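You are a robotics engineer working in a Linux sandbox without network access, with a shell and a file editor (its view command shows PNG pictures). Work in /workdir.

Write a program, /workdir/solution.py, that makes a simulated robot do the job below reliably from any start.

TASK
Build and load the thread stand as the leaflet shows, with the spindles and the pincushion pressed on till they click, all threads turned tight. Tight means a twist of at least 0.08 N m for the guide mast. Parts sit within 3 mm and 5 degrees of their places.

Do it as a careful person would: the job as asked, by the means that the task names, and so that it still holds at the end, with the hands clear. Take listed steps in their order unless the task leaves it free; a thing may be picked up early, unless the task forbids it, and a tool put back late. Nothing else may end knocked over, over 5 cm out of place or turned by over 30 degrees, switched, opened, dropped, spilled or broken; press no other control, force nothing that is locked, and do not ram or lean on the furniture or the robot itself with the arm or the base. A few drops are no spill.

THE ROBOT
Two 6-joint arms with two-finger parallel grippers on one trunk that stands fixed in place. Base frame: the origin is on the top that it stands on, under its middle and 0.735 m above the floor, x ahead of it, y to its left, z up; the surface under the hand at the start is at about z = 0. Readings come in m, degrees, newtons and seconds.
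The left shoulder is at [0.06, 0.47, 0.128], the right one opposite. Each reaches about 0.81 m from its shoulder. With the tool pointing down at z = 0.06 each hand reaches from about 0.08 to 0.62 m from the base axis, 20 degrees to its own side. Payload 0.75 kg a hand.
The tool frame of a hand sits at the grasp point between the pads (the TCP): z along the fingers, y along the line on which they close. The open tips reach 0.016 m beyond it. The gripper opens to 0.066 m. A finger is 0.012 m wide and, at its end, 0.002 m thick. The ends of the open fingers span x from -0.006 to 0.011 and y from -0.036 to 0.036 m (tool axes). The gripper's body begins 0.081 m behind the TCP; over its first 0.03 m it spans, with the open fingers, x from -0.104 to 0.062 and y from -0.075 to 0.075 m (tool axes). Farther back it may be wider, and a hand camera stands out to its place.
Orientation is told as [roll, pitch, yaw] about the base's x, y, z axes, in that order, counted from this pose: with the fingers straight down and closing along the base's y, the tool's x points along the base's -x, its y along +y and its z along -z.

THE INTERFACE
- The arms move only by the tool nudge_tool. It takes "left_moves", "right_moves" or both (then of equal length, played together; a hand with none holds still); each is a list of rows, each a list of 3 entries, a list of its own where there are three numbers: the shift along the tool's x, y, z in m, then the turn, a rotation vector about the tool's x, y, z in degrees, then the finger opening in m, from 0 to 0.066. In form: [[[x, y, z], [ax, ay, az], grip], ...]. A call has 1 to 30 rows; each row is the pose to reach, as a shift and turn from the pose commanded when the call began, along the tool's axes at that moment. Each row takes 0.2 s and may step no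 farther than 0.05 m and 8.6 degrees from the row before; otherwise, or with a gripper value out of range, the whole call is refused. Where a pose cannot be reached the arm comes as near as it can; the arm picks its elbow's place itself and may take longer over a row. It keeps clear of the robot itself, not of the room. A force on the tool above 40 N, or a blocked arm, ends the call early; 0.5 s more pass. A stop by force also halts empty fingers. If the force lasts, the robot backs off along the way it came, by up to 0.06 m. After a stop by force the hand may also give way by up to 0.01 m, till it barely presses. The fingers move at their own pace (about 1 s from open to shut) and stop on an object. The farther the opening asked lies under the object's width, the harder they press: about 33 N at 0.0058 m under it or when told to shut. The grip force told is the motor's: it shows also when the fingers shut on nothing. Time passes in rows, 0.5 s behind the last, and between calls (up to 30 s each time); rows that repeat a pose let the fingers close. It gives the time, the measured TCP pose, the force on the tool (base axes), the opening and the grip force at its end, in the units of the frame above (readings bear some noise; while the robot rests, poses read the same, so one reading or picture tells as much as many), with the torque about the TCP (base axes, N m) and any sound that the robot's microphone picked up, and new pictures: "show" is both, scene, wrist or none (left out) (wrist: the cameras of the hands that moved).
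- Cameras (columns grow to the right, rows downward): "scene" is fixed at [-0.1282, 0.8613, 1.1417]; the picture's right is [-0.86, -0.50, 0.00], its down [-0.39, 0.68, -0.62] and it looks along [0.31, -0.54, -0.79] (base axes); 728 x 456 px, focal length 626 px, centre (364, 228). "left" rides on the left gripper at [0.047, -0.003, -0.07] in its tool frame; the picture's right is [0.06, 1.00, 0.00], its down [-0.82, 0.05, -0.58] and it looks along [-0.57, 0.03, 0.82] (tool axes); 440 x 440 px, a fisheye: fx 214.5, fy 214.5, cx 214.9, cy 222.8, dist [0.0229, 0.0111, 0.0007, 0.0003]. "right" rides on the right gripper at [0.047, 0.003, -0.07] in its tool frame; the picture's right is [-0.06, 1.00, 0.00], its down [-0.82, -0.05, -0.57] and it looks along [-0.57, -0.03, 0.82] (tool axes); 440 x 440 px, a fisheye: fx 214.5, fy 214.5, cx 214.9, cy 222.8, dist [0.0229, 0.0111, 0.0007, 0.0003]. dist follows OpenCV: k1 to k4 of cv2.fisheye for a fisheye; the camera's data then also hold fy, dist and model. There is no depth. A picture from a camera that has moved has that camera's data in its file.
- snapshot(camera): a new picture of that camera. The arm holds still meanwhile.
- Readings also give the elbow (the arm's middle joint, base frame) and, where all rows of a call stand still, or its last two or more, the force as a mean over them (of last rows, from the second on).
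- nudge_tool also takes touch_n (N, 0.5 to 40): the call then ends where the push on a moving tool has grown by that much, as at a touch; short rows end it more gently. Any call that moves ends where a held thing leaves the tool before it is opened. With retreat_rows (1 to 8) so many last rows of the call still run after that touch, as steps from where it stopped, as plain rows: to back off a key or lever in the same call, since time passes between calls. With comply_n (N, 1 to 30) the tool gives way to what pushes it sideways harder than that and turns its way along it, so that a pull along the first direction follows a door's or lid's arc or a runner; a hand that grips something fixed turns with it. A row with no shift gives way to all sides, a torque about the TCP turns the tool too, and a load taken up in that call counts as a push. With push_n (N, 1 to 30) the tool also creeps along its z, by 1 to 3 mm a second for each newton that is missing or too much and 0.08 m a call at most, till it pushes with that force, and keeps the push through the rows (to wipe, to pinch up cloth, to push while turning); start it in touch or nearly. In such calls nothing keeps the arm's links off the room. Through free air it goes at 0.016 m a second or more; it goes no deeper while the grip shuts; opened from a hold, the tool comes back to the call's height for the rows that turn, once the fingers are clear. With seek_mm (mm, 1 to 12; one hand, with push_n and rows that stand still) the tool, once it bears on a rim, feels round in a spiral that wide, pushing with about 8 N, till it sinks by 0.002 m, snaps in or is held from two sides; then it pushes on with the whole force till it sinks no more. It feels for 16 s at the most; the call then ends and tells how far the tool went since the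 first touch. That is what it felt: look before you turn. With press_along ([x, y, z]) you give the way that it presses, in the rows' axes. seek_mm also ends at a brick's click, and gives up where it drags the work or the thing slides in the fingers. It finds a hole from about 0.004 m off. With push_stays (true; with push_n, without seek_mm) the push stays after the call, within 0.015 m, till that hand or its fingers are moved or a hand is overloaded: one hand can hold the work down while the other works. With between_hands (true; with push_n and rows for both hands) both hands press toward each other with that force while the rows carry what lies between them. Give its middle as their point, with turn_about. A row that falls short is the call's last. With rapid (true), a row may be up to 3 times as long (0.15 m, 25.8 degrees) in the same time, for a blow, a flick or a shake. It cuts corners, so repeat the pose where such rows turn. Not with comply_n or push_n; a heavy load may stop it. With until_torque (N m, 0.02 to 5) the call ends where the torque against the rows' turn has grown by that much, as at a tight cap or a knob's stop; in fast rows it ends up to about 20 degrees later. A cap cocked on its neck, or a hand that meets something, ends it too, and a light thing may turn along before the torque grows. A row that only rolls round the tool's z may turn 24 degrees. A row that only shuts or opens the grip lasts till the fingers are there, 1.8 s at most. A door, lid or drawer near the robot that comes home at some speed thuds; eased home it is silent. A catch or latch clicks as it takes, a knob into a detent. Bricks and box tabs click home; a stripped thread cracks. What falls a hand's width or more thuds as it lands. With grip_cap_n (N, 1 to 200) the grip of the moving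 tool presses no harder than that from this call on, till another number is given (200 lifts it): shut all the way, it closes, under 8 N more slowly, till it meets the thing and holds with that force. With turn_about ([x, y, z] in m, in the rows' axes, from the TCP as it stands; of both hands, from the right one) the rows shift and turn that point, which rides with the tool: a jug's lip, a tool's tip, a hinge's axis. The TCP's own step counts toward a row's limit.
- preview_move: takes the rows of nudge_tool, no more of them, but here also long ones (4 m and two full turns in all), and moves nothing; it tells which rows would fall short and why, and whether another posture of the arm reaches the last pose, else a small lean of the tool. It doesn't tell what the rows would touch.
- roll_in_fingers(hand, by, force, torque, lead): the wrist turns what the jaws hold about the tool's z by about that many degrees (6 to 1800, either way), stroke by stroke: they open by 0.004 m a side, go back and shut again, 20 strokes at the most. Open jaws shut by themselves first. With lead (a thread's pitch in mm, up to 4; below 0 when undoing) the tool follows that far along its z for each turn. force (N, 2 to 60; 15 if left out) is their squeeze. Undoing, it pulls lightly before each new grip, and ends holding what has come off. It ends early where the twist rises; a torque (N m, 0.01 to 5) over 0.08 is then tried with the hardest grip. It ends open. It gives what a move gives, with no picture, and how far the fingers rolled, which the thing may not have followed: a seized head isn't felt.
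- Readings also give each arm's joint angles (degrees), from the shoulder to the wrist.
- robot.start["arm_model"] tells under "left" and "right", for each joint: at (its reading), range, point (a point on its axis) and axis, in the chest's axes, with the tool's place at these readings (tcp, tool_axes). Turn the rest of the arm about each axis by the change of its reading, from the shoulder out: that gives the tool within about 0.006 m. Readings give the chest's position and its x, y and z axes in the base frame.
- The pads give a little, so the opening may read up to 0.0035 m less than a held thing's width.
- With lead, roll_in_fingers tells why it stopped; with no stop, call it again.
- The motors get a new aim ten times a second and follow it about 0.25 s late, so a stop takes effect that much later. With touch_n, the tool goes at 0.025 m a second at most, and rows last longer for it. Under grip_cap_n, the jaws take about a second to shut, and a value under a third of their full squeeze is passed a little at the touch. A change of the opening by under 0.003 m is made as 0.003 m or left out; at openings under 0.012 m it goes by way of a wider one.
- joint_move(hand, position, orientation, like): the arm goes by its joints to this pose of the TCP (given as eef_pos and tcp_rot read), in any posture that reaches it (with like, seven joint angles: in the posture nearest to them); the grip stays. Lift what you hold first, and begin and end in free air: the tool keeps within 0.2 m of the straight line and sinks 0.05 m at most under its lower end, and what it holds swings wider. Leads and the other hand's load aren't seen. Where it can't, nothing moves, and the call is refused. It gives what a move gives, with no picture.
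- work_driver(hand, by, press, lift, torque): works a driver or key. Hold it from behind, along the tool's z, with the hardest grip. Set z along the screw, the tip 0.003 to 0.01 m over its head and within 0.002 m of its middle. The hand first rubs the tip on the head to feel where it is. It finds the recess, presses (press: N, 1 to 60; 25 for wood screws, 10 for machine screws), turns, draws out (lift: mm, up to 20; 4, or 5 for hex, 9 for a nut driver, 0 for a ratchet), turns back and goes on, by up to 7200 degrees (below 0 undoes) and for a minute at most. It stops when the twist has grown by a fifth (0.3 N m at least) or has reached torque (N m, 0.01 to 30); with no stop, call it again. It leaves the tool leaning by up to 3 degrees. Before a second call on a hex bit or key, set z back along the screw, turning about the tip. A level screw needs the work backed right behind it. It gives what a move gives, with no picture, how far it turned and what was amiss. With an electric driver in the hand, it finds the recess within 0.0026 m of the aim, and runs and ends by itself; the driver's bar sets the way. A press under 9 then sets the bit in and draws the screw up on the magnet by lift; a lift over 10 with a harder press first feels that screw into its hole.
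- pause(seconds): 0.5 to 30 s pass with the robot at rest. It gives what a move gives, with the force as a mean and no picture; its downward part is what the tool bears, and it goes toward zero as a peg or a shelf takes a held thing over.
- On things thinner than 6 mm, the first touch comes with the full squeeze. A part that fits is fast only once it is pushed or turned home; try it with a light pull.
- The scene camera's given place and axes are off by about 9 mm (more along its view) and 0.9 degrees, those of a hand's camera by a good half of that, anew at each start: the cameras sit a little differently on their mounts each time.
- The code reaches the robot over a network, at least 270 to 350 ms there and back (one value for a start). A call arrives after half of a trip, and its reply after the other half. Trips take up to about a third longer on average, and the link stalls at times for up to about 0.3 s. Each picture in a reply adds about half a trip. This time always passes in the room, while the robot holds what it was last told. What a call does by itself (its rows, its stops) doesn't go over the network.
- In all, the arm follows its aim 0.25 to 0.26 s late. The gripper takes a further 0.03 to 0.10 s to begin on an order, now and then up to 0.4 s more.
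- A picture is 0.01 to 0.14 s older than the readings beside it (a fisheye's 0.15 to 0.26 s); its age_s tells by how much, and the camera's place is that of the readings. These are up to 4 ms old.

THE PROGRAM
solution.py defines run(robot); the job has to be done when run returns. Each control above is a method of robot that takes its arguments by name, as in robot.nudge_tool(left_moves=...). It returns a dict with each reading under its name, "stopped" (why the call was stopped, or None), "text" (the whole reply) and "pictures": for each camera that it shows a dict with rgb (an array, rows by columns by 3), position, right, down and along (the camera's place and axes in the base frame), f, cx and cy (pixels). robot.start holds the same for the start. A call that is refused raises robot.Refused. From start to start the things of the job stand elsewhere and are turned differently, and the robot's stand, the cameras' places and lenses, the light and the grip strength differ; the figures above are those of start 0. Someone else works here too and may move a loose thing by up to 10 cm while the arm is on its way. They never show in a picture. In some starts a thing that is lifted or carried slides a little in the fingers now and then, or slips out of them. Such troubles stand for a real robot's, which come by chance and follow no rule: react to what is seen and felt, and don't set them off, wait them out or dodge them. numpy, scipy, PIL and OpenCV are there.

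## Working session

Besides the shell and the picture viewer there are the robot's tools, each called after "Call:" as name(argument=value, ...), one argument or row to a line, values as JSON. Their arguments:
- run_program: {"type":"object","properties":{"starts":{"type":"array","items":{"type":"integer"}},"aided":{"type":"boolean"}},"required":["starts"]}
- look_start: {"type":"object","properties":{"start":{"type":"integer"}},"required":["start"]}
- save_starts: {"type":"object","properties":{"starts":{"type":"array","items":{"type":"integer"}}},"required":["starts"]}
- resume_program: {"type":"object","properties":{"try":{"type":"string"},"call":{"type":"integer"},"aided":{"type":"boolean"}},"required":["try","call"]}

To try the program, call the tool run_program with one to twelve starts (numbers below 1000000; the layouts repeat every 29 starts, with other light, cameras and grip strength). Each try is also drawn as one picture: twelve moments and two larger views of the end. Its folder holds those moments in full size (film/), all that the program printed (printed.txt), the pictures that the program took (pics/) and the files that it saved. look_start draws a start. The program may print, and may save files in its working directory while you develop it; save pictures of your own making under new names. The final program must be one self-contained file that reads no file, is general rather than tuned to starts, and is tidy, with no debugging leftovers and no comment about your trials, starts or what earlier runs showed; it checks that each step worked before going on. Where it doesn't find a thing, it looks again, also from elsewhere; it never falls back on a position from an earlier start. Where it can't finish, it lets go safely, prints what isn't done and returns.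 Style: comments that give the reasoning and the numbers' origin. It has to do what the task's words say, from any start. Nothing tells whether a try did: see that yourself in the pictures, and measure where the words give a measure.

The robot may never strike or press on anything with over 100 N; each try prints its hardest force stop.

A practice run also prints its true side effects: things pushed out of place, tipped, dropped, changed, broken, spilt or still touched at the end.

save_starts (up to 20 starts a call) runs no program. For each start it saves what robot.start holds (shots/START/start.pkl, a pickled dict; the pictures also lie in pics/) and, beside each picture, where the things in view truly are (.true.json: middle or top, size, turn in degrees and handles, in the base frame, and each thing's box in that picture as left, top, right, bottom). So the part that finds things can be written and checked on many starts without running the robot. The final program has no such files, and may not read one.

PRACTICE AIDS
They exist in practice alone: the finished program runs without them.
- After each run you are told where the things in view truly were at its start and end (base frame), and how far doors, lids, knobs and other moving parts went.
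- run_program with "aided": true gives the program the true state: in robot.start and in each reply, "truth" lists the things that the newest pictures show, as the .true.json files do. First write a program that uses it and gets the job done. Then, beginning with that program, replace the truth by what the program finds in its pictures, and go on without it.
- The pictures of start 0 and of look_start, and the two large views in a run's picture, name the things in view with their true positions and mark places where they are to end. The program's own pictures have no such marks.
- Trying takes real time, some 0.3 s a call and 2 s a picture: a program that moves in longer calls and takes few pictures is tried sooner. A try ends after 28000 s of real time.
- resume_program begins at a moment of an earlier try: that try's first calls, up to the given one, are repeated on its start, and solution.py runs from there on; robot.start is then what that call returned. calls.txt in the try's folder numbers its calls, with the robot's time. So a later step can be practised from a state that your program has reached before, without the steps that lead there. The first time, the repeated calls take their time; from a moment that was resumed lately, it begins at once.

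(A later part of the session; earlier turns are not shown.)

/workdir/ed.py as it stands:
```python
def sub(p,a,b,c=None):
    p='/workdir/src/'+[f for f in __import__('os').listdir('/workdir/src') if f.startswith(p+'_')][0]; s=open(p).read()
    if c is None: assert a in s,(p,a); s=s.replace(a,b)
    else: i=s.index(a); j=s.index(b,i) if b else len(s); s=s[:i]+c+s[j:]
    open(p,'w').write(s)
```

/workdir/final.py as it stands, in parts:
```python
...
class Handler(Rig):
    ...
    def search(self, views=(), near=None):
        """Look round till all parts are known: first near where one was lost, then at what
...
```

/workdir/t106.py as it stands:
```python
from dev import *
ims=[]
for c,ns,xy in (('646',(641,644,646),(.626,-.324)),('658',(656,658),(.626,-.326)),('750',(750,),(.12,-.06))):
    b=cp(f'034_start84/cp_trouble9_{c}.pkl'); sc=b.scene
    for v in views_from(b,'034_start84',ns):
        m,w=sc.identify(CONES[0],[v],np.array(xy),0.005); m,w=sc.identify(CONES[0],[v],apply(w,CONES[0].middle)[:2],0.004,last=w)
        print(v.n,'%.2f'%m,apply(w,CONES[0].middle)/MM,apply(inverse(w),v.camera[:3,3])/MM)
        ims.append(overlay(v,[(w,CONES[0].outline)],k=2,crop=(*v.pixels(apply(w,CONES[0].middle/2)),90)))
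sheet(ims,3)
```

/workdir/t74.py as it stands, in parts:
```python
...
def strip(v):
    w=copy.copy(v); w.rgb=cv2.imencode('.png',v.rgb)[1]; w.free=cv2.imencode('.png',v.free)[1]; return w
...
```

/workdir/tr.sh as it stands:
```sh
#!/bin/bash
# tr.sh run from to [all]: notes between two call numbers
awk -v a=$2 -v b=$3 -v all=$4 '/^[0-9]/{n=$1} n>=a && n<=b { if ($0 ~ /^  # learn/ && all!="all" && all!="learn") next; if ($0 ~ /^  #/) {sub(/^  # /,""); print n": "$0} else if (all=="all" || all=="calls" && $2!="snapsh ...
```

View /workdir/v/m.png

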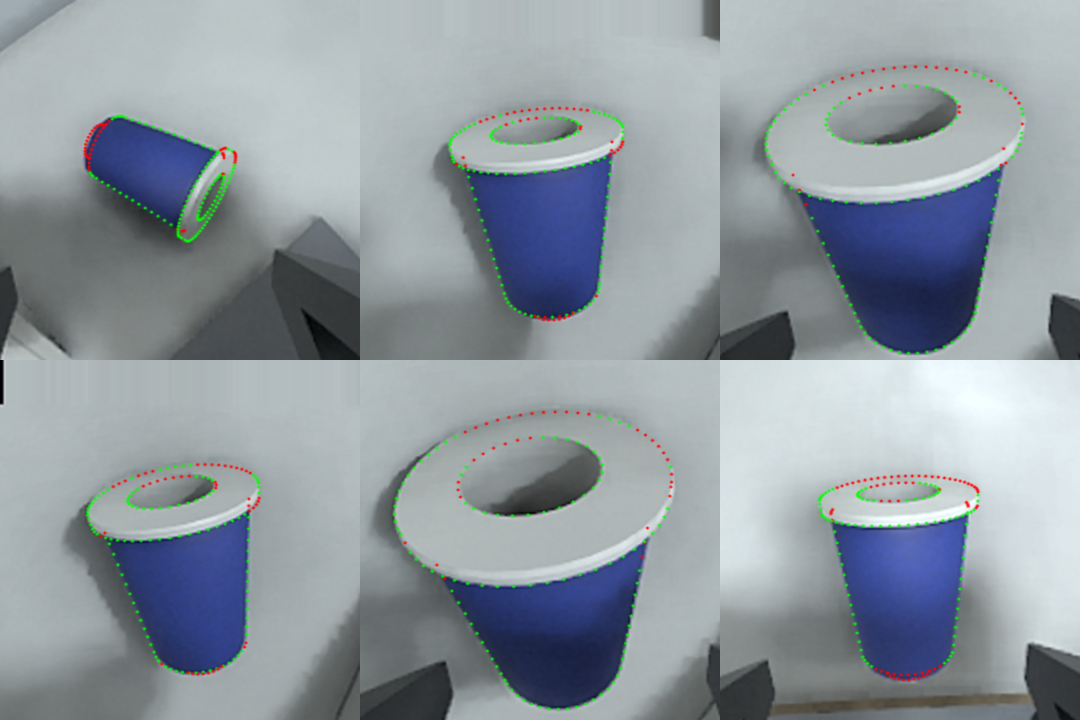

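```bash
cd /workdir && python3 - <<'E'
from ed import sub
sub('p6',"""        points = rays[np.arange(len(rays)), inside][inside < 8]
""","""        points = rays[np.arange(len(rays)), inside][inside < 8]
        if kind in CONES:  # the flange is white
            points = points[points[:, 2] > 0.005]
""")
sub('p6',"# bores, tubes and flanges take up a part of it","# bores and tubes take up a part of it")
E
python3 t106.py; sed -n 110,255p src/p2_edges.py
```

```text
641 0.67 [ 626.05 -325.78   20.14] [-191.     91.78  -42.22]
644 0.66 [ 624.64 -325.33   19.84] [-134.22    6.57  -40.39]
646 0.70 [ 624.6  -325.69   19.49] [-81.     5.83 -38.74]
656 0.68 [ 624.78 -325.51   19.75] [-133.04  -12.5   -47.09]
658 0.64 [ 624.58 -325.33   19.18] [-69.53  -6.55 -43.48]
750 0.37 [146.64 -59.31  19.87] [-140.83    2.03  -32.45]
    return np.vstack(edges)


def any_shade(outline):
    """The outline for a close fit: a colour's edge lies inside a shaded or shiny rim."""
    return lambda eye: outline(eye) * np.r_[np.ones(12), 0] + np.r_[np.zeros(12), 1]


def edge_profiles(view, in_camera, outline, reach):
    """For the outline's visible points: how strongly the picture shows such an edge at each
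    offset up to reach px, and how that offset changes with a twist of the shape."""
    edges = outline(inverse(in_camera)[:3, 3])
    edges = edges[view.shows(view.project(apply(in_camera, edges[:, :3])))]
    if not len(edges):
        return np.zeros((0, int(2 * reach / PROFILE_STEP) + 1)), np.zeros((0, 6))
    points, tiny = edges[:, :3], 1e-5
    pixel = view.project(apply(in_camera, points))
    slope = np.stack([view.project(apply(in_camera, points + tiny * e)) - pixel
                      for e in np.eye(3)], -1) / tiny
    along = unit(np.einsum("nij,nj->ni", slope, edges[:, 3:6]))
    normal = along[:, ::-1] * [1, -1]
    normal *= np.sign(np.einsum("ni,nij,nj->n", normal, slope, edges[:, 6:9]))[:, None]
    by_shift = np.einsum("ni,nij->nj", normal, slope)
    margin = 4
    offsets = np.arange(-reach - margin, reach + margin + 0.01, PROFILE_STEP)
    grid = pixel[:, None] + offsets[:, None] * normal[:, None]
    samples = view.colours(np.vstack([grid + k * along[:, None] for k in (-1.2, 0, 1.2)]))
    samples = samples.reshape(3, len(points), -1, 3).mean(0) / view.white
    # Dividing by the local level makes an edge in shadow count as much as one in the light.
    change = (gaussian_filter1d(samples, 1.4, axis=1, order=1) / PROFILE_STEP
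              / (gaussian_filter1d(samples.mean(2, keepdims=True), 8, axis=1) + 12))
    strength = np.einsum("nsc,nc->ns", change, edges[:, 9:12])
    strength = np.where(edges[:, 12:13] > 0, np.sqrt((change**2).mean(2)), strength) * view.shows(grid)
    cut = int(margin / PROFILE_STEP)
    return strength[:, cut:-cut], np.hstack([by_shift, np.cross(points, by_shift)])


def nearest_edges(strength, reach):
    """The offset and strength of each profile's best peak, nearer ones preferred."""
    offsets = np.arange(-reach, reach + 0.01, PROFILE_STEP)
    peak = (strength[:, 1:-1] > strength[:, :-2]) & (strength[:, 1:-1] >= strength[:, 2:])
    merit = peak * np.maximum(strength[:, 1:-1], 0) * np.exp(-(offsets[1:-1] / reach) ** 2)
    rows, best = np.arange(len(strength)), merit.argmax(1) + 1
    a, b, c = (strength[rows, best + k] for k in (-1, 0, 1))
    found = merit.max(1) > 0
    fine = np.where(found, (a - c) / np.minimum(2 * (a - 2 * b + c), -1e-9), 0)
    return offsets[best] + PROFILE_STEP * fine, b * found


Fit = namedtuple("Fit", "z weight found seen")


def fit_outlines(pairs, place, size, start=None):
    """Find the unknowns z (a priori standard normal) for which the outlines lie on the edges.

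    pairs are (view, outline); place(z) gives each shape's pose in its view's camera frame.
    Gives z, its inverse covariance, and for each pair how many points were found and seen.
    With a z to start from, only the edges next to that are taken.
    """
    def linearise(z):
        poses, tiny = place(z), 1e-3
        back = [inverse(p) for p in poses]
        steps = np.array([[b @ p for b, p in zip(back, place(z + tiny * e))] for e in np.eye(size)])
        twists = np.concatenate([steps[..., :3, 3], steps[..., [2, 0, 1], [1, 2, 0]]], -1)
        return twists.transpose(1, 2, 0) / tiny

    def measure(z, reach):
        parts = [edge_profiles(view, p, outline, reach) for (view, outline), p in zip(pairs, place(z))]
        owner = np.concatenate([np.full(len(s), i) for i, (s, _) in enumerate(parts)]).astype(int)
        return (np.vstack([s for s, _ in parts]),
                np.vstack([j @ t for (_, j), t in zip(parts, twists)]), owner)

    z = np.zeros(size) if start is None else start
    twists = linearise(z)
    for spread in (1.0, 0.3) if start is None else ():
        _, jacobian, _ = measure(z, 1)
        if len(jacobian) < 6:
            break
        doubt = spread * np.percentile(np.linalg.norm(jacobian, axis=1), 80)
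        if doubt < 1.2:
            break
        reach = int(np.clip(2.5 * doubt, 4, 45))
        strength, jacobian, _ = measure(z, reach)
        z = z + search_edges(strength, jacobian, reach, z, spread)
        twists = linearise(z) if spread == 1.0 else twists
    for reach in (4, 3, 2):
        strength, jacobian, owner = measure(z, reach)
        offset, height = nearest_edges(strength, reach)
        trust, step = np.clip(height / EDGE_FLOOR - 1, 0, 2) / 2, np.zeros(size)
        for scale in (0.6 * reach, 0.4 * reach, 0.8):
            # Neighbouring points err alike, so each counts as if it were 0.7 px uncertain.
            weight = trust / (1 + ((offset - jacobian @ step) / scale) ** 2) ** 2 / 0.7**2
            normal = jacobian.T @ (jacobian * weight[:, None]) + np.eye(size)
            step = np.linalg.solve(normal, jacobian.T @ (weight * offset) - z)
        z = z + step
    good = (trust > 0) & (abs(offset - jacobian @ step) < 1.0)
    return Fit(z, normal, np.bincount(owner, good, len(pairs)), np.bincount(owner, None, len(pairs)))


def rough_merits(view, poses, edges):
    """From 0 to 1 for each of many poses in the camera's frame: how well these edge points lie,
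    to within a few pixels, on edges that run their way."""
    rgb = np.float32(view.rgb / view.white)
    level = cv2.GaussianBlur(rgb.mean(2), (0, 0), 4) + 12
    down, right = (gaussian_filter(rgb, (0.8, 0.8, 0), order=order) for order in ((1, 0, 0), (0, 1, 0)))
    # Doubling a slope's angle makes rising and falling edges alike.
    slopes = gaussian_filter(((right + 1j * down) ** 2).mean(2) / level**2, 1.2)
    pixel, ahead = (view.project(points @ poses[:, :3, :3].transpose(0, 2, 1) + poses[:, None, :3, 3])
                    for points in (edges[:, :3], edges[:, :3] + 1e-4 * edges[:, 3:6]))
    column, row = np.moveaxis(np.clip(pixel.round().astype(int), 0, len(slopes) - 1), -1, 0)
    across = -(slopes[row, column] / np.exp(2j * np.angle((ahead - pixel) @ [1, 1j]))).real
    return np.where(view.shows(pixel), np.tanh(np.sqrt(np.maximum(across, 0)) / (2 * EDGE_FLOOR)), 0.4).mean(1)


def search_edges(strength, jacobian, reach, z, spread):
    """The step of z that puts the most points on an edge, by ever narrower random trials."""
    rng = np.random.default_rng(0)
    _, gain, ways = np.linalg.svd(jacobian, full_matrices=False)
    ways = ways[: max(1, int((gain > 0.5 * np.sqrt(len(jacobian))).sum()))]
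    moves, rows = jacobian @ ways.T, np.arange(len(jacobian))
    merit = np.tanh(np.maximum(strength, 0) / (3 * EDGE_FLOOR))
    mean, factor = np.zeros(len(ways)), spread * np.eye(len(ways))
    for _ in range(7):
        blur = max(1.0, 0.3 * np.median(np.linalg.norm(moves @ factor, axis=1)) / PROFILE_STEP)
        soft = gaussian_filter1d(maximum_filter1d(merit, int(blur) | 1, axis=1), 0.6 * blur, axis=1)
        soft[:, [0, -1]] = 0
        trials = mean + rng.standard_normal((800, len(ways))) @ factor.T
        index = np.clip(((trials @ moves.T + reach) / PROFILE_STEP + 0.5).astype(int), 0, soft.shape[1] - 1)
        score = 60 * soft[rows, index].mean(1) - 0.5 * ((trials @ ways + z) ** 2).sum(1)
        best = trials[np.argsort(-score)[:30]]
        mean = best.mean(0)
        factor = np.linalg.cholesky(1.4 * np.atleast_2d(np.cov(best.T)) + 1e-8 * np.eye(len(ways)))
    return mean @ ways
```

```bash
cd /workdir && W=120 ./tr.sh 034_start62 856 874 all | grep "learn creep\|peck\|TROUB"; cat > t107.py <<'E'
import re,glob,sys,numpy as np
for f in sorted(glob.glob('runs/%s_start*/trace.txt'%sys.argv[1])):
    L=[l.strip() for l in open(f)]; out=[]
    for i,l in enumerate(L):
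        if 'touch_n' in l:
            j=max(k for k in range(i) if L[k].startswith('# peck'))
            cr=[x for x in L[j:i] if 'learn creep' in x]
            out.append('%d steps b%.1f z%.1f'%(len(cr),max(float(re.search(r'behind (\S+)',x)[1]) for x in cr),float(re.search(r'\[(.*?)\]',cr[-1])[1].split()[2])))
    print(f[9:16],out)
E
python3 t107.py 034
```

```text
856: learn creep [-0.1 -0.07 -1.08] behind 1.4 True [1.3 4.2 0.9]
857: learn creep [0.19 -0.4 -0.16] behind 1.3 True [0. 2.4 1.5]
858: learn creep [0.29 -0.31 0.34] behind 1.6 True [0.4 1.2 0.8]
859: learn creep [0.39 -0.83 0.32] behind 2.4 True [1.3 2.5 2.2]
860: learn creep [0.95 -0.85 1.77] behind 1.7 True [1.1 3.5 1.6]
861: learn creep [0.95 -0.76 2.07] behind 2.2 True [0.4 3.3 1.1]
862: learn creep [1.04 -0.8 3.24] behind 1.9 True [0.6 4.3 3.2]
863: learn creep [1.15 -0.68 3.45] behind 2.4 True [1. 3. 1.6]
864: learn creep [1.34 -0.77 7.86] behind 0.0 True [1.3 5.3 0.8]
865: learn creep [1.24 -0.69 8.31] behind 0.4 True [1.8 5.5 1.5]
865: peck pink cone 0 [-0.32 -1.38] sunk 8.3 [1.8 5.5 1.5]
867: learn creep [-0.43 -0.35 -5.16] behind 0.0 False [0.6 2.2 0.5]
868: learn creep [-0.35 -0.34 -5.08] behind 0.0 False [0.9 3.9 0.9]
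869: learn creep [-0.16 0.16 -2.93] behind 0.0 False [1.3 4.5 1.6]
870: learn creep [-0.33 0.1 -2.87] behind 1.2 False [0.7 3.8 1. ]
871: learn creep [-0.38 0.03 -2.35] behind 1.5 True [1.4 3.7 1.5]
872: learn creep [0.78 -0.53 0.1 ] behind 0.0 True [1.2 5.1 2.7]
873: learn creep [0.55 -0.82 0.15] behind 0.8 True [1.5 7.3 4.4]
874: learn creep [0.07 -1.17 0.17] behind 1.5 True [0. 6.4 4.9]
874: TROUBLE the pink cone sticks on its way down
start58 ['17 steps b2.2 z8.0', '17 steps b2.8 z8.0', '16 steps b1.5 z9.0']
start59 ['16 steps b3.5 z8.2', '19 steps b2.5 z8.2', '12 steps b2.6 z8.1']
start60 ['18 steps b2.5 z8.2', '17 steps b3.4 z9.3', '18 steps b2.4 z8.9']
start61 ['18 steps b2.9 z8.3', '18 steps b2.1 z8.6', '16 steps b4.2 z8.4']
start62 ['17 steps b3.2 z8.4', '16 steps b1.7 z9.1', '18 steps b4.4 z9.0']
start65 ['17 steps b3.2 z9.3', '18 steps b3.1 z8.2', '19 steps b3.2 z8.1']
start66 ['16 steps b1.3 z8.4', '17 steps b2.7 z8.1', '12 steps b3.0 z9.6']
start69 ['17 steps b1.9 z9.2', '18 steps b2.6 z10.2', '15 steps b2.6 z10.6']
start71 ['16 steps b4.1 z9.1', '15 steps b2.8 z9.3', '21 steps b3.6 z8.0']
start74 ['20 steps b3.7 z9.2', '16 steps b2.9 z8.3', '16 steps b3.7 z8.2']
start80 ['16 steps b2.5 z8.1', '17 steps b3.2 z9.1', '20 steps b5.1 z10.0']
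start84 ['16 steps b2.3 z8.8', '19 steps b3.1 z8.6', '17 steps b3.0 z9.5']
```

```bash
cd /workdir && ls && wc -l src/*.py && cat solution.py
```

```text
V.pkl
__pycache__
bak
build.py
cal.pkl
dev.py
dry.py
dryall.sh
e1.py
e2.py
e3.py
e4.py
e5.py
e6.py
e7.py
e8.py
ed.py
final.py
found.pkl
geo.py
inhand025.pkl
jq.py
mont.py
parts025.pkl
pics
pk.py
runs
shots
sol_main.py
solution.py
src
start0
surv.pkl
t1.py
t10.py
t100.py
t101.py
t102.py
t103.py
t104.py
t105.py
t106.py
t107.py
t11.py
t12.py
t13.py
t14.py
t15.py
t16.py
t17.py
t18.py
t19.py
t2.py
t20.py
t21.py
t22.py
t23.py
t24.py
t25.py
t26.py
t27.py
t28.py
t29.py
t3.py
t30.py
t31.py
t32.py
t4.py
t40.py
t41.py
t42.py
t43.py
t44.py
t45.py
t46.py
t47.py
t48.py
t5.py
t50.py
t51.py
t52.py
t53.py
t54.py
t55.py
t56.py
t57.py
t58.py
t59.py
t6.py
t60.py
t61.py
t62.py
t63.py
t64.py
t65.py
t66.py
t67.py
t68.py
t69.py
t7.py
t70.py
t71.py
t72.py
t73.py
t74.py
t75.py
t76.py
t77.py
t78.py
t79.py
t8.py
t80.py
t81.py
t82.py
t83.py
t84.py
t85.py
t86.py
t87.py
t88.py
t89.py
t9.py
t90.py
t91.py
t92.py
t93.py
t94.py
t95.py
t96.py
t97.py
t98.py
tools_sum.py
tr.sh
v
vis.py
xp.py
     9 src/p0_head.py
   154 src/p1_geometry.py
   244 src/p2_edges.py
    52 src/p2b_shapes.py
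   175 src/p3_calibration.py
   183 src/p4_motion.py
   147 src/p5_parts.py
   310 src/p6_finding.py
   399 src/p7_planning.py
   433 src/p8_handling.py
   389 src/p9_job.py
  2495 total
import sys
sys.path.insert(0,'/workdir')
import dev
def run(robot):
    dev.main(robot)
```

```bash
cd /workdir && cat src/p9_job.py
```

```text
# ----------------------------------------------------------------------------
# The job, in the leaflet's order.
# ----------------------------------------------------------------------------
# place: where the part's foot ends on the plate; entry: how far over that it first meets what
# it goes on; dip: from how much deeper it is surely on that; catch: how far off it may be
# to slide on, from the bores' clearance and the chamfers.
Step = namedtuple("Step", "kind place entry dip catch")
SPINDLE_DEPTH, SPINDLE_HEIGHT, MAST_SHOULDER = 0.010, 0.080, 0.136
STEPS = ([Step(MAST, stud, 0.009, 0.0022, 0.0009) for stud in STUDS]
         + [Step(CUSHION, PEG, 0.009, 0.003, 0.0009)]
         + [Step(SPINDLE, hole - SPINDLE_DEPTH * UP, SPINDLE_DEPTH, 0.0035, 0.0009) for hole in HOLES]
         + [Step(HOLDER, hole, SPINDLE_HEIGHT, 0.0045, 0.0012) for hole in HOLES]
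         + [Step(cone, hole + 0.003 * UP, SPINDLE_HEIGHT - 0.003, 0.005, 0.004) for cone, hole in zip(CONES, HOLES)]
         + [Step(bobbin, pin, 0.016, 0.0045, 0.0009) for bobbin, pin in zip(BOBBINS, PINS)]
         + [Step(BAR, np.mean(STUDS, 0) + MAST_SHOULDER * UP, 0.013, 0.009, 0.0012)])
CLICKING = [number for number, step in enumerate(STEPS) if step.kind in (CUSHION, SPINDLE)]
ATTEMPTS, PECKS = 12, 7
TIGHT = 0.1  # N m; the task asks for 0.08, and the reading is good to a few hundredths
THREAD_PITCH = 0.001  # the studs are M6
THREAD_TURN = 1400 * DEG  # a mast starts on its thread 4 mm over the plate; what stops it sooner is not its seat
STROKE = 150 * DEG  # to either side of the last joint's middle


class Builder(Handler):
    def __init__(self, robot):
        super().__init__(robot)
        self.plate_lost = False
        self.screwed = {}  # by the number of its step, how far each mast has been turned

    def call(self, name, **arguments):
        """A snap tells that the part under the working hand went home, a pop that it came loose again."""
        reply = super().call(name, **arguments)
        for sound in re.findall("snap|click|pop", str(reply.get("heard"))):
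            number = min(CLICKING, key=lambda number: min(
                norm((arm.tool[:3, 3] - self.goal(STEPS[number]).where[:3, 3])[:2]) for arm in self.arms.values()))
            (self.done.discard if sound == "pop" else self.done.add)(number)
        return reply

    def goal(self, step):
        return Goal(self.scene.plate.pose @ pose(step.place), step.entry + 0.035, FINE_SPAN)

    # The base.

    def sight_plate(self, arm):
        """A view of the base; raise if that has gone."""
        view = self.see(arm)
        if view.faces_plate and not view.shows_plate:
            self.calibration.doubt("plate", 0.008, 0.05)
            if not self.learn(view, 0.7):
                self.plate_lost = True
                raise Trouble("the base is no longer where it was")
        return view

    def seek_plate(self):
        """Look at the base from several sides. If it has been moved, it is still about the same way round."""
        views, middle, last = [], self.scene.plate.middle, yaw_of(self.scene.plate.pose)
        for offset in ((0, 0.08), (0, -0.08), (0.1, 0), (0, 0.2), (0, -0.2), (-0.1, 0)):
            views += filter(None, [self.see_point(middle + [*offset, 0], views)])
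            if len(views) >= 3 and sum(view.shows_plate for view in views) < 2:
                x, y, yaw = plate_place(views)
                self.calibration.doubt("plate", 0.012, 0.05, (x, y, last + wrap(2 * (yaw - last)) / 2))
                self.scene.update()
                if any([self.learn(view, 0.75) for view in views]):  # once one view has fixed it, the others need show less
                    for view in [view for view in views if not view.shows_plate]:
                        self.learn(view)
            if sum(view.shows_plate for view in views) >= 2:
                self.plate_lost = False
                return
        raise Trouble("the base isn't found")

    def arrange_plate(self):
        """Slide the base, with the way cleared first, till the left hand reaches both studs."""
        for _ in range(12):
            if awkwardness(self.scene, self.scene.plate.pose) < 1:
                return
            slide = best_slide(self.scene)
            self.note("slide to", slide.path[-1][:2, 3] / MM, yaw_of(slide.path[-1]) / DEG, [t.kind.name for t in slide.blockers], awkwardness(self.scene, slide.path[-1]))
            for thing in slide.blockers:
                self.set_aside(thing, "left", [Thing(PLATE, where) for where in slide.path])
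            self.slide(slide)
        raise Trouble("the base doesn't stay where it is slid to")

    def slide(self, slide):
        plate = self.scene.plate
        for hand, (width, hold) in slide.grips.items():
            arm = self.use(hand) if hand == "left" else self.arms[hand]
            arm.grip = width + PICK_GAP
            self.travel(arm, shifted(plate.pose @ hold, 0.06 * UP))
            self.sight_plate(arm)
            self.move(arm, shifted(plate.pose @ hold, 0.02 * UP), 0.009)
            self.sight_plate(arm)
            self.settle(arm, plate.pose @ hold)
            self.note("handle", hand, arm.miss(plate.pose @ hold) / MM)
        for hand, (width, _) in slide.grips.items():
            self.arms[hand].set_grip(0)
        held = all(self.arms[hand].width > 0.4 * width for hand, (width, _) in slide.grips.items())
        if held:
            start, end = plate.pose, slide.path[-1]
            count = 2 + int((1 + 0.4 * slide.bent) * norm(end[:3, 3] - start[:3, 3]) / 0.006 + abs(wrap(yaw_of(end) - yaw_of(start))) / (2.5 * DEG))
            holds = {hand: inverse(start) @ arm.tool for hand, arm in self.arms.items()}
            path = plate_path(start, end, slide.bent, count)[1:] + [end]
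            self.follow({hand: [where @ hold for where in path] for hand, hold in holds.items()})
            # The two hands tell where the base has got to.
            before, after = (np.array([apply(where, PAD) for where in tools])[:, :2]
                             for tools in (holds.values(), [arm.tool for arm in self.arms.values()]))
            yaw = np.angle(complex(*(after[0] - after[1])) / complex(*(before[0] - before[1])))
            self.calibration.doubt("plate", 0.005, 0.05, (*(after.mean(0) - about_z(yaw)[:2, :2] @ before.mean(0)), yaw))
            self.scene.update()
        for hand, (width, _) in slide.grips.items():
            self.let_go(self.arms[hand], width + PICK_GAP, 0.06)
        for arm in self.arms.values():
            self.sight_plate(arm)
        self.note("slid", plate.pose[:2, 3] / MM, yaw_of(plate.pose) / DEG, held)

    # Mounting a part.

    def fetch(self, step):
        """Take a part for this step in a hold in which it can be mounted; one that no hand can
        take so is first set down upright, or handed on by way of the table."""
        for hops in range(5):
            things, goal = self.scene.loose(step.kind), self.goal(step)
            if not things:
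                raise Trouble(f"no {step.kind.name} is found")
            move = min((best_move(self.scene, thing, [goal]) for thing in things), key=lambda move: move.cost)
            ideal, hand = min((cost + place_station(self.scene, hand, things[0], hold, goal)[0], hand)
                              for hand in SIDE for cost, hold in holds_of(step.kind, range(-40, 41, 10)))
            self.note("fetch", step.kind.name, move.hand, "%.1f/%.1f" % (move.cost, ideal))
            if move.cost < ideal + 3 + 3 * hops:
                return self.pick(move)
            if not np.isfinite(ideal):
                break
            self.set_aside(min(things, key=lambda thing: thing.tilt), hand)
        raise Trouble(f"no hand can bring the {step.kind.name} to its place")

    def thread_on(self, arm, number):
        """Bring the load over its stud, hole or pin and onto it. The gears' play, which no reading
        shows, is as large as the bores' clearance. So the part is set down gently, and each time
        that it meets a rim, again a little farther out along a spiral."""
        load, kind, step, tool, unseen = arm.load, arm.load.kind, STEPS[number], None, 0

        def aimed(peck, height):
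            radius = (0.55 + 0.15 * (self.scene.retries % 4)) * step.catch * np.sqrt(peck)
            angle = 137.5 * DEG * (peck + PECKS * self.scene.retries)
            aim = flat_pose(radius * np.cos(angle), radius * np.sin(angle), 3 * radius * np.sin(1.7 * angle), step.entry + height)
            return turned_like(kind, self.goal(step).where @ aim, inverse(load.in_hand), tool)

        for peck in range(PECKS):
            if tool is None:
                if kind in RODS:
                    self.inspect(arm)
                tool = self.carry(arm, self.goal(step))
                view = self.sight_plate(arm)
                if kind not in RODS:
                    self.sight_load(arm, view)
            self.move(arm, aimed(peck, 0.016), 0.005)
            view = self.sight_plate(arm)
            if kind in RODS and self.shifted_in_hand(arm, view):
                tool = None
                continue
            unseen = 0 if kind in RODS or self.sight_load(arm, view, bumped=peck > 0) else unseen + 1
            if unseen > 2:
                raise Trouble(f"the {kind.name} can't be made out in the {arm.hand} hand")
            foot = load.in_hand[:3, 3]
            self.move(arm, arm.poised(aimed(peck, 0), foot, 0.005), 0.004)
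            self.sight_plate(arm)
            sunk = self.creep_down(arm, aimed(peck, 0), foot, step.dip + 0.003, step.catch / 3, not kind.round)
            self.note("peck", kind.name, peck, (inverse(self.goal(step).where) @ arm.tool @ load.in_hand)[:2, 3] / MM, "sunk %.1f" % (sunk / MM), arm.force)
            if sunk > step.dip:
                return
            self.lift(arm, 0.022)
        self.calibration.doubt("plate", 0.002, 0.01)
        raise Trouble(f"the {kind.name} doesn't go on")

    def screw(self, arm, number):
        """Turn a mast that the hand holds on the wrist's axis, stroke by stroke. Once it bears,
        it is turned on till the pads slip on it, which they do at about 0.2 N m."""
        for _ in range(12):
            angle = arm.roll_to(STROKE)
            bears = "torque" in (arm.roll(angle, THREAD_PITCH * angle / (2 * np.pi), until_torque=TIGHT)["stopped"] or "")
            self.screwed[number] += angle - arm.roll_to(STROKE)
            self.note("stroke", "%.0f" % (self.screwed[number] / DEG), bears, arm.width)
            arm.set_grip(MAST.width + RELEASE_GAP)
            arm.roll(arm.roll_to(-STROKE))
            arm.set_grip(0)
            if arm.width < MAST.width - 0.002:  # it is at the pads' edge
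                break
            if bears:
                twists = [arm.roll(25 * DEG, step=8 * DEG)[arm.hand + "_wrist_torque"][2] for _ in range(4)]
                self.screwed[number] += 100 * DEG
                self.note("twists", twists)
                if sorted(np.abs(twists))[-2] > TIGHT and self.screwed[number] > THREAD_TURN and arm.width > MAST.width - 0.002:
                    self.done.add(number)
                    break
        arm.set_grip(MAST.width + RELEASE_GAP)
        self.lift(arm, 0.07)
        self.calibration.doubt("plate", 0.004, 0.02)
        self.sight_plate(arm)

    def press(self, arm, number, point, forces):
        """Push ever harder till it clicks, or till the hand sinks with no click."""
        top = arm.tool[2, 3]
        for force in forces:
            if number not in self.done and arm.tool[2, 3] > top - 0.007:
                arm.bear(force, point)
                self.note("press", force, "%.1f" % ((top - arm.tool[2, 3]) / MM), arm.force, number in self.done)

    def seat(self, number, thing):
        """Enter a part as being in its place."""
        thing.carrier, thing.seat = self.scene.plate, pose(STEPS[number].place)
        self.mounted[number], self.screwed[number] = thing, 0.0
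        self.scene.things = self.scene.without(thing) + [thing]
        self.scene.update()

    def mount(self, number):
        step, kind = STEPS[number], STEPS[number].kind
        arm = next((arm for arm in self.arms.values() if arm.load), None) or self.fetch(step)
        self.thread_on(arm, number)
        thing, foot = arm.load, arm.load.in_hand[:3, 3]
        home = shifted(arm.tool, (self.goal(step).where[2, 3] - apply(arm.tool, foot)[2]) * UP)
        # A holder fits so closely that the hand would pry the spindle loose; it slides down by itself.
        if kind not in (MAST, HOLDER):
            # A cone creeps over the holder's top, as it would ram that if it were a little off.
            if kind in CONES and self.settle(arm, shifted(home, 0.03 * UP), foot, 0.008) > 0.005:
                arm.line(shifted(home, 0.007 * UP), 0.004, touch_n=14)
            if arm.miss(home)[2] > -0.018:
                if self.creep_down(arm, home, foot, 0.007, np.inf) > 0.007 and kind is BAR:
                    raise Trouble("the guide bar finds nothing to rest on")
            if number in CLICKING:
                self.press(arm, number, foot, (8, 12, 16, 20))
            if arm.miss(home)[2] < -0.008 and number not in self.done:
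                raise Trouble(f"the {kind.name} sticks on its way down")
        self.note("down", kind.name, arm.miss(home) / MM, arm.force)
        if kind is MAST:
            arm.bear(3, foot)
        if kind is MAST and thing.in_hand[2, 2] < -np.cos(5 * DEG):
            arm.load = None
            self.seat(number, thing)
            self.screw(arm, number)
        else:
            self.let_go(arm, kind.width + RELEASE_GAP, 0.07)
            self.calibration.doubt("plate", 0.001, 0.005)
            self.seat(number, thing)
        return arm

    def reach_for(self, thing, holds, opening):
        """Bring the better hand close over a mounted part; gives it and its pose at one of the holds."""
        tools = np.vstack([spun(thing.kind, thing.pose) @ hold for hold in holds])
        cost, index, hand = min((*best_station(self.scene, hand, tools, opening, 0.05, self.scene.without(thing), limit=FINE_SPAN), hand)
                                for hand in SIDE)
        if not np.isfinite(cost):
            raise Trouble(f"no hand reaches the {thing.kind.name}")
        arm, hold = self.use(hand), inverse(thing.pose) @ tools[index]
        arm.grip = max(opening, 0.03)
        self.travel(arm, shifted(thing.pose @ hold, 0.05 * UP))
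        for height in (0.025, 0.012):
            views = views_of(thing.middle, [self.sight_plate(arm)], self.scene.without(thing))
            # Till it is fast, it may lean in its seat.
            where, merit = fit_pose(thing.kind, views, thing.pose, 0.0012, 0.0005, 1.5 * DEG)
            self.note("reach", thing.kind.name, (apply(where, 2 * thing.kind.middle) - apply(thing.pose, 2 * thing.kind.middle)) / MM, "%.2f" % merit)
            grip = apply(hold, PAD) * UP
            tool = shifted(thing.pose @ hold, (merit > SURE) * (apply(where, grip) - apply(thing.pose, grip)) * [1, 1, 0])
            self.move(arm, shifted(tool, height * UP), 0.005)
        return arm, tool

    def press_on_top(self, number):
        """Press with the shut fingertips, as a part that needs more than their friction slides in them."""
        thing = self.mounted[number]
        arm, tool = self.reach_for(thing, [holding(2 * thing.kind.middle[2], lean * DEG, TIPS) for lean in (0, 15, -15)], 0.0)
        arm.set_grip(0)
        self.settle(arm, shifted(tool, 0.002 * UP), TIPS, 0.008, 0.0005)
        self.press(arm, number, TIPS, (8, 13, 18, 23, 28, 33))
        arm.bear(0)
        self.lift(arm, 0.04)

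    def confirm(self, number, views):
        """Raise unless a part is seen in its place; while there is doubt, it is looked at from other sides.
        Its height shows only in its size, and so less well."""
        thing = self.mounted[number]
        for more in (True, True, False):
            near = views_of(thing.middle, views, self.scene.without(thing))
            where, merit = fit_pose(thing.kind, near, thing.pose, 0.0008, 0.0015, 0.7 * DEG, 0 if thing.kind.round else 0.3 * DEG)
            self.note("seated", thing.kind.name, (where[:3, 3] - thing.pose[:3, 3]) / MM, "%.2f" % merit)
            if DEBUG and near: DEBUG("picture", near[0], where, thing.kind)
            if merit > SURE and norm((where[:3, 3] - thing.pose[:3, 3]) * [1, 1, 0.4]) < 0.003:
                return
            views = views + list(filter(None, [self.see_point(thing.middle, views)] if more else []))
        raise self.lose(self.mounted.pop(number), f"the {thing.kind.name} isn't in its place")

    def advance(self, number):
        """Do what is still to be done of a step."""
        kind, arm = STEPS[number].kind, min(self.arms.values(), key=lambda arm: arm.tool[2, 3])
        if number not in self.mounted:
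            if kind is MAST and not self.loads():
                self.arrange_plate()
            arm = self.mount(number)
        if number in self.done:
            return
        thing = self.mounted[number]
        if kind is MAST:
            arm, tool = self.reach_for(thing, [hold for _, hold in holds_of(MAST, [0])], 0.03)
            self.settle(arm, tool)
            arm.set_grip(0)
            self.screw(arm, number)
        elif number in CLICKING:
            self.press_on_top(number)
        if number in self.done:
            return
        self.confirm(number, [self.sight_plate(arm)])
        if kind is MAST or number in CLICKING:
            raise Trouble(f"the {kind.name} isn't fast")
        self.done.add(number)

    def back_off(self):
        """Get the hands up from whatever they are near."""
        for arm in self.arms.values():
            if arm.load is None:
                arm.set_grip(min(arm.width + PICK_GAP, OPEN))
            points = placed([arm.tool], bulk(arm.width, arm.load))[0]
            near = [thing.points[:, 2].max() for thing in self.scene.things if thing.kind not in (POST, EASEL)
                    and thing.distance(points).min() < 0.006]
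            rise = max(near, default=MAT_TOP) + 0.015 - points[:, 2].min()
            if rise > 0:
                self.lift(arm, max(0.01, rise))

    def recover(self, number):
        """Find again what is lost, and put down a part that is of no use for the step as it is held."""
        step, lost_at = STEPS[number], self.lost_at
        self.back_off()
        if self.plate_lost:
            self.seek_plate()
        for arm in self.arms.values():
            regrip = step.kind not in RODS and self.scene.retries % 3 == 0
            if arm.load and (regrip or arm.load.kind is not step.kind or not np.isfinite(self.station(arm, self.goal(step))[0])):
                self.stow(arm)
        # A part that was lost over its place may have fallen into it.
        if (self.missing(step.kind) > 0 and number not in self.mounted and lost_at is not None
                and norm((lost_at - self.goal(step).where[:3, 3])[:2]) < 0.04):
            self.seat(number, Thing(step.kind, None))
            with contextlib.suppress(Trouble):
                self.confirm(number, [])
        self.search(near=lost_at)

    def next_step(self):
        """The first step that is not done; but a rod in the hand, which can't stand by itself, goes first."""
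        waiting = sorted(set(range(len(STEPS))) - self.done)
        rods = [arm.load.kind for arm in self.arms.values() if arm.load and arm.load.kind in RODS]
        return next((number for number in waiting if STEPS[number].kind in rods and number not in self.mounted), waiting[0])

    def build(self):
        failures, upset = [0] * len(STEPS), False
        while len(self.done) < len(STEPS):
            number = self.next_step()
            self.scene.retries = failures[number]
            try:
                if upset or any(load.kind is not STEPS[number].kind for load in self.loads()):
                    self.recover(number)
                upset = False
                self.advance(number)
                if DEBUG: DEBUG("step", self, number)
            except Trouble as trouble:
                print(f"{STEPS[number].kind.name}: {trouble}")
                self.note("TROUBLE", trouble)
                if DEBUG: DEBUG("trouble", self, number)
                failures[number], upset = failures[number] + 1, True
                if failures[number] == ATTEMPTS:
                    raise

    def clear_hands(self):
        with contextlib.suppress(Trouble):
            self.back_off()
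        for arm in self.arms.values():
            with contextlib.suppress(Trouble):
                if arm.load:
                    self.stow(arm)
                self.rest(arm)


def run(robot):
    builder = Builder(robot)
    try:
        builder.search(builder.survey())
        builder.build()
        print("The thread stand is built and loaded.")
    except Trouble as trouble:
        print(f"Given up: {trouble}. Not done:",
              ", ".join(step.kind.name for number, step in enumerate(STEPS) if number not in builder.done))
    builder.clear_hands()
```

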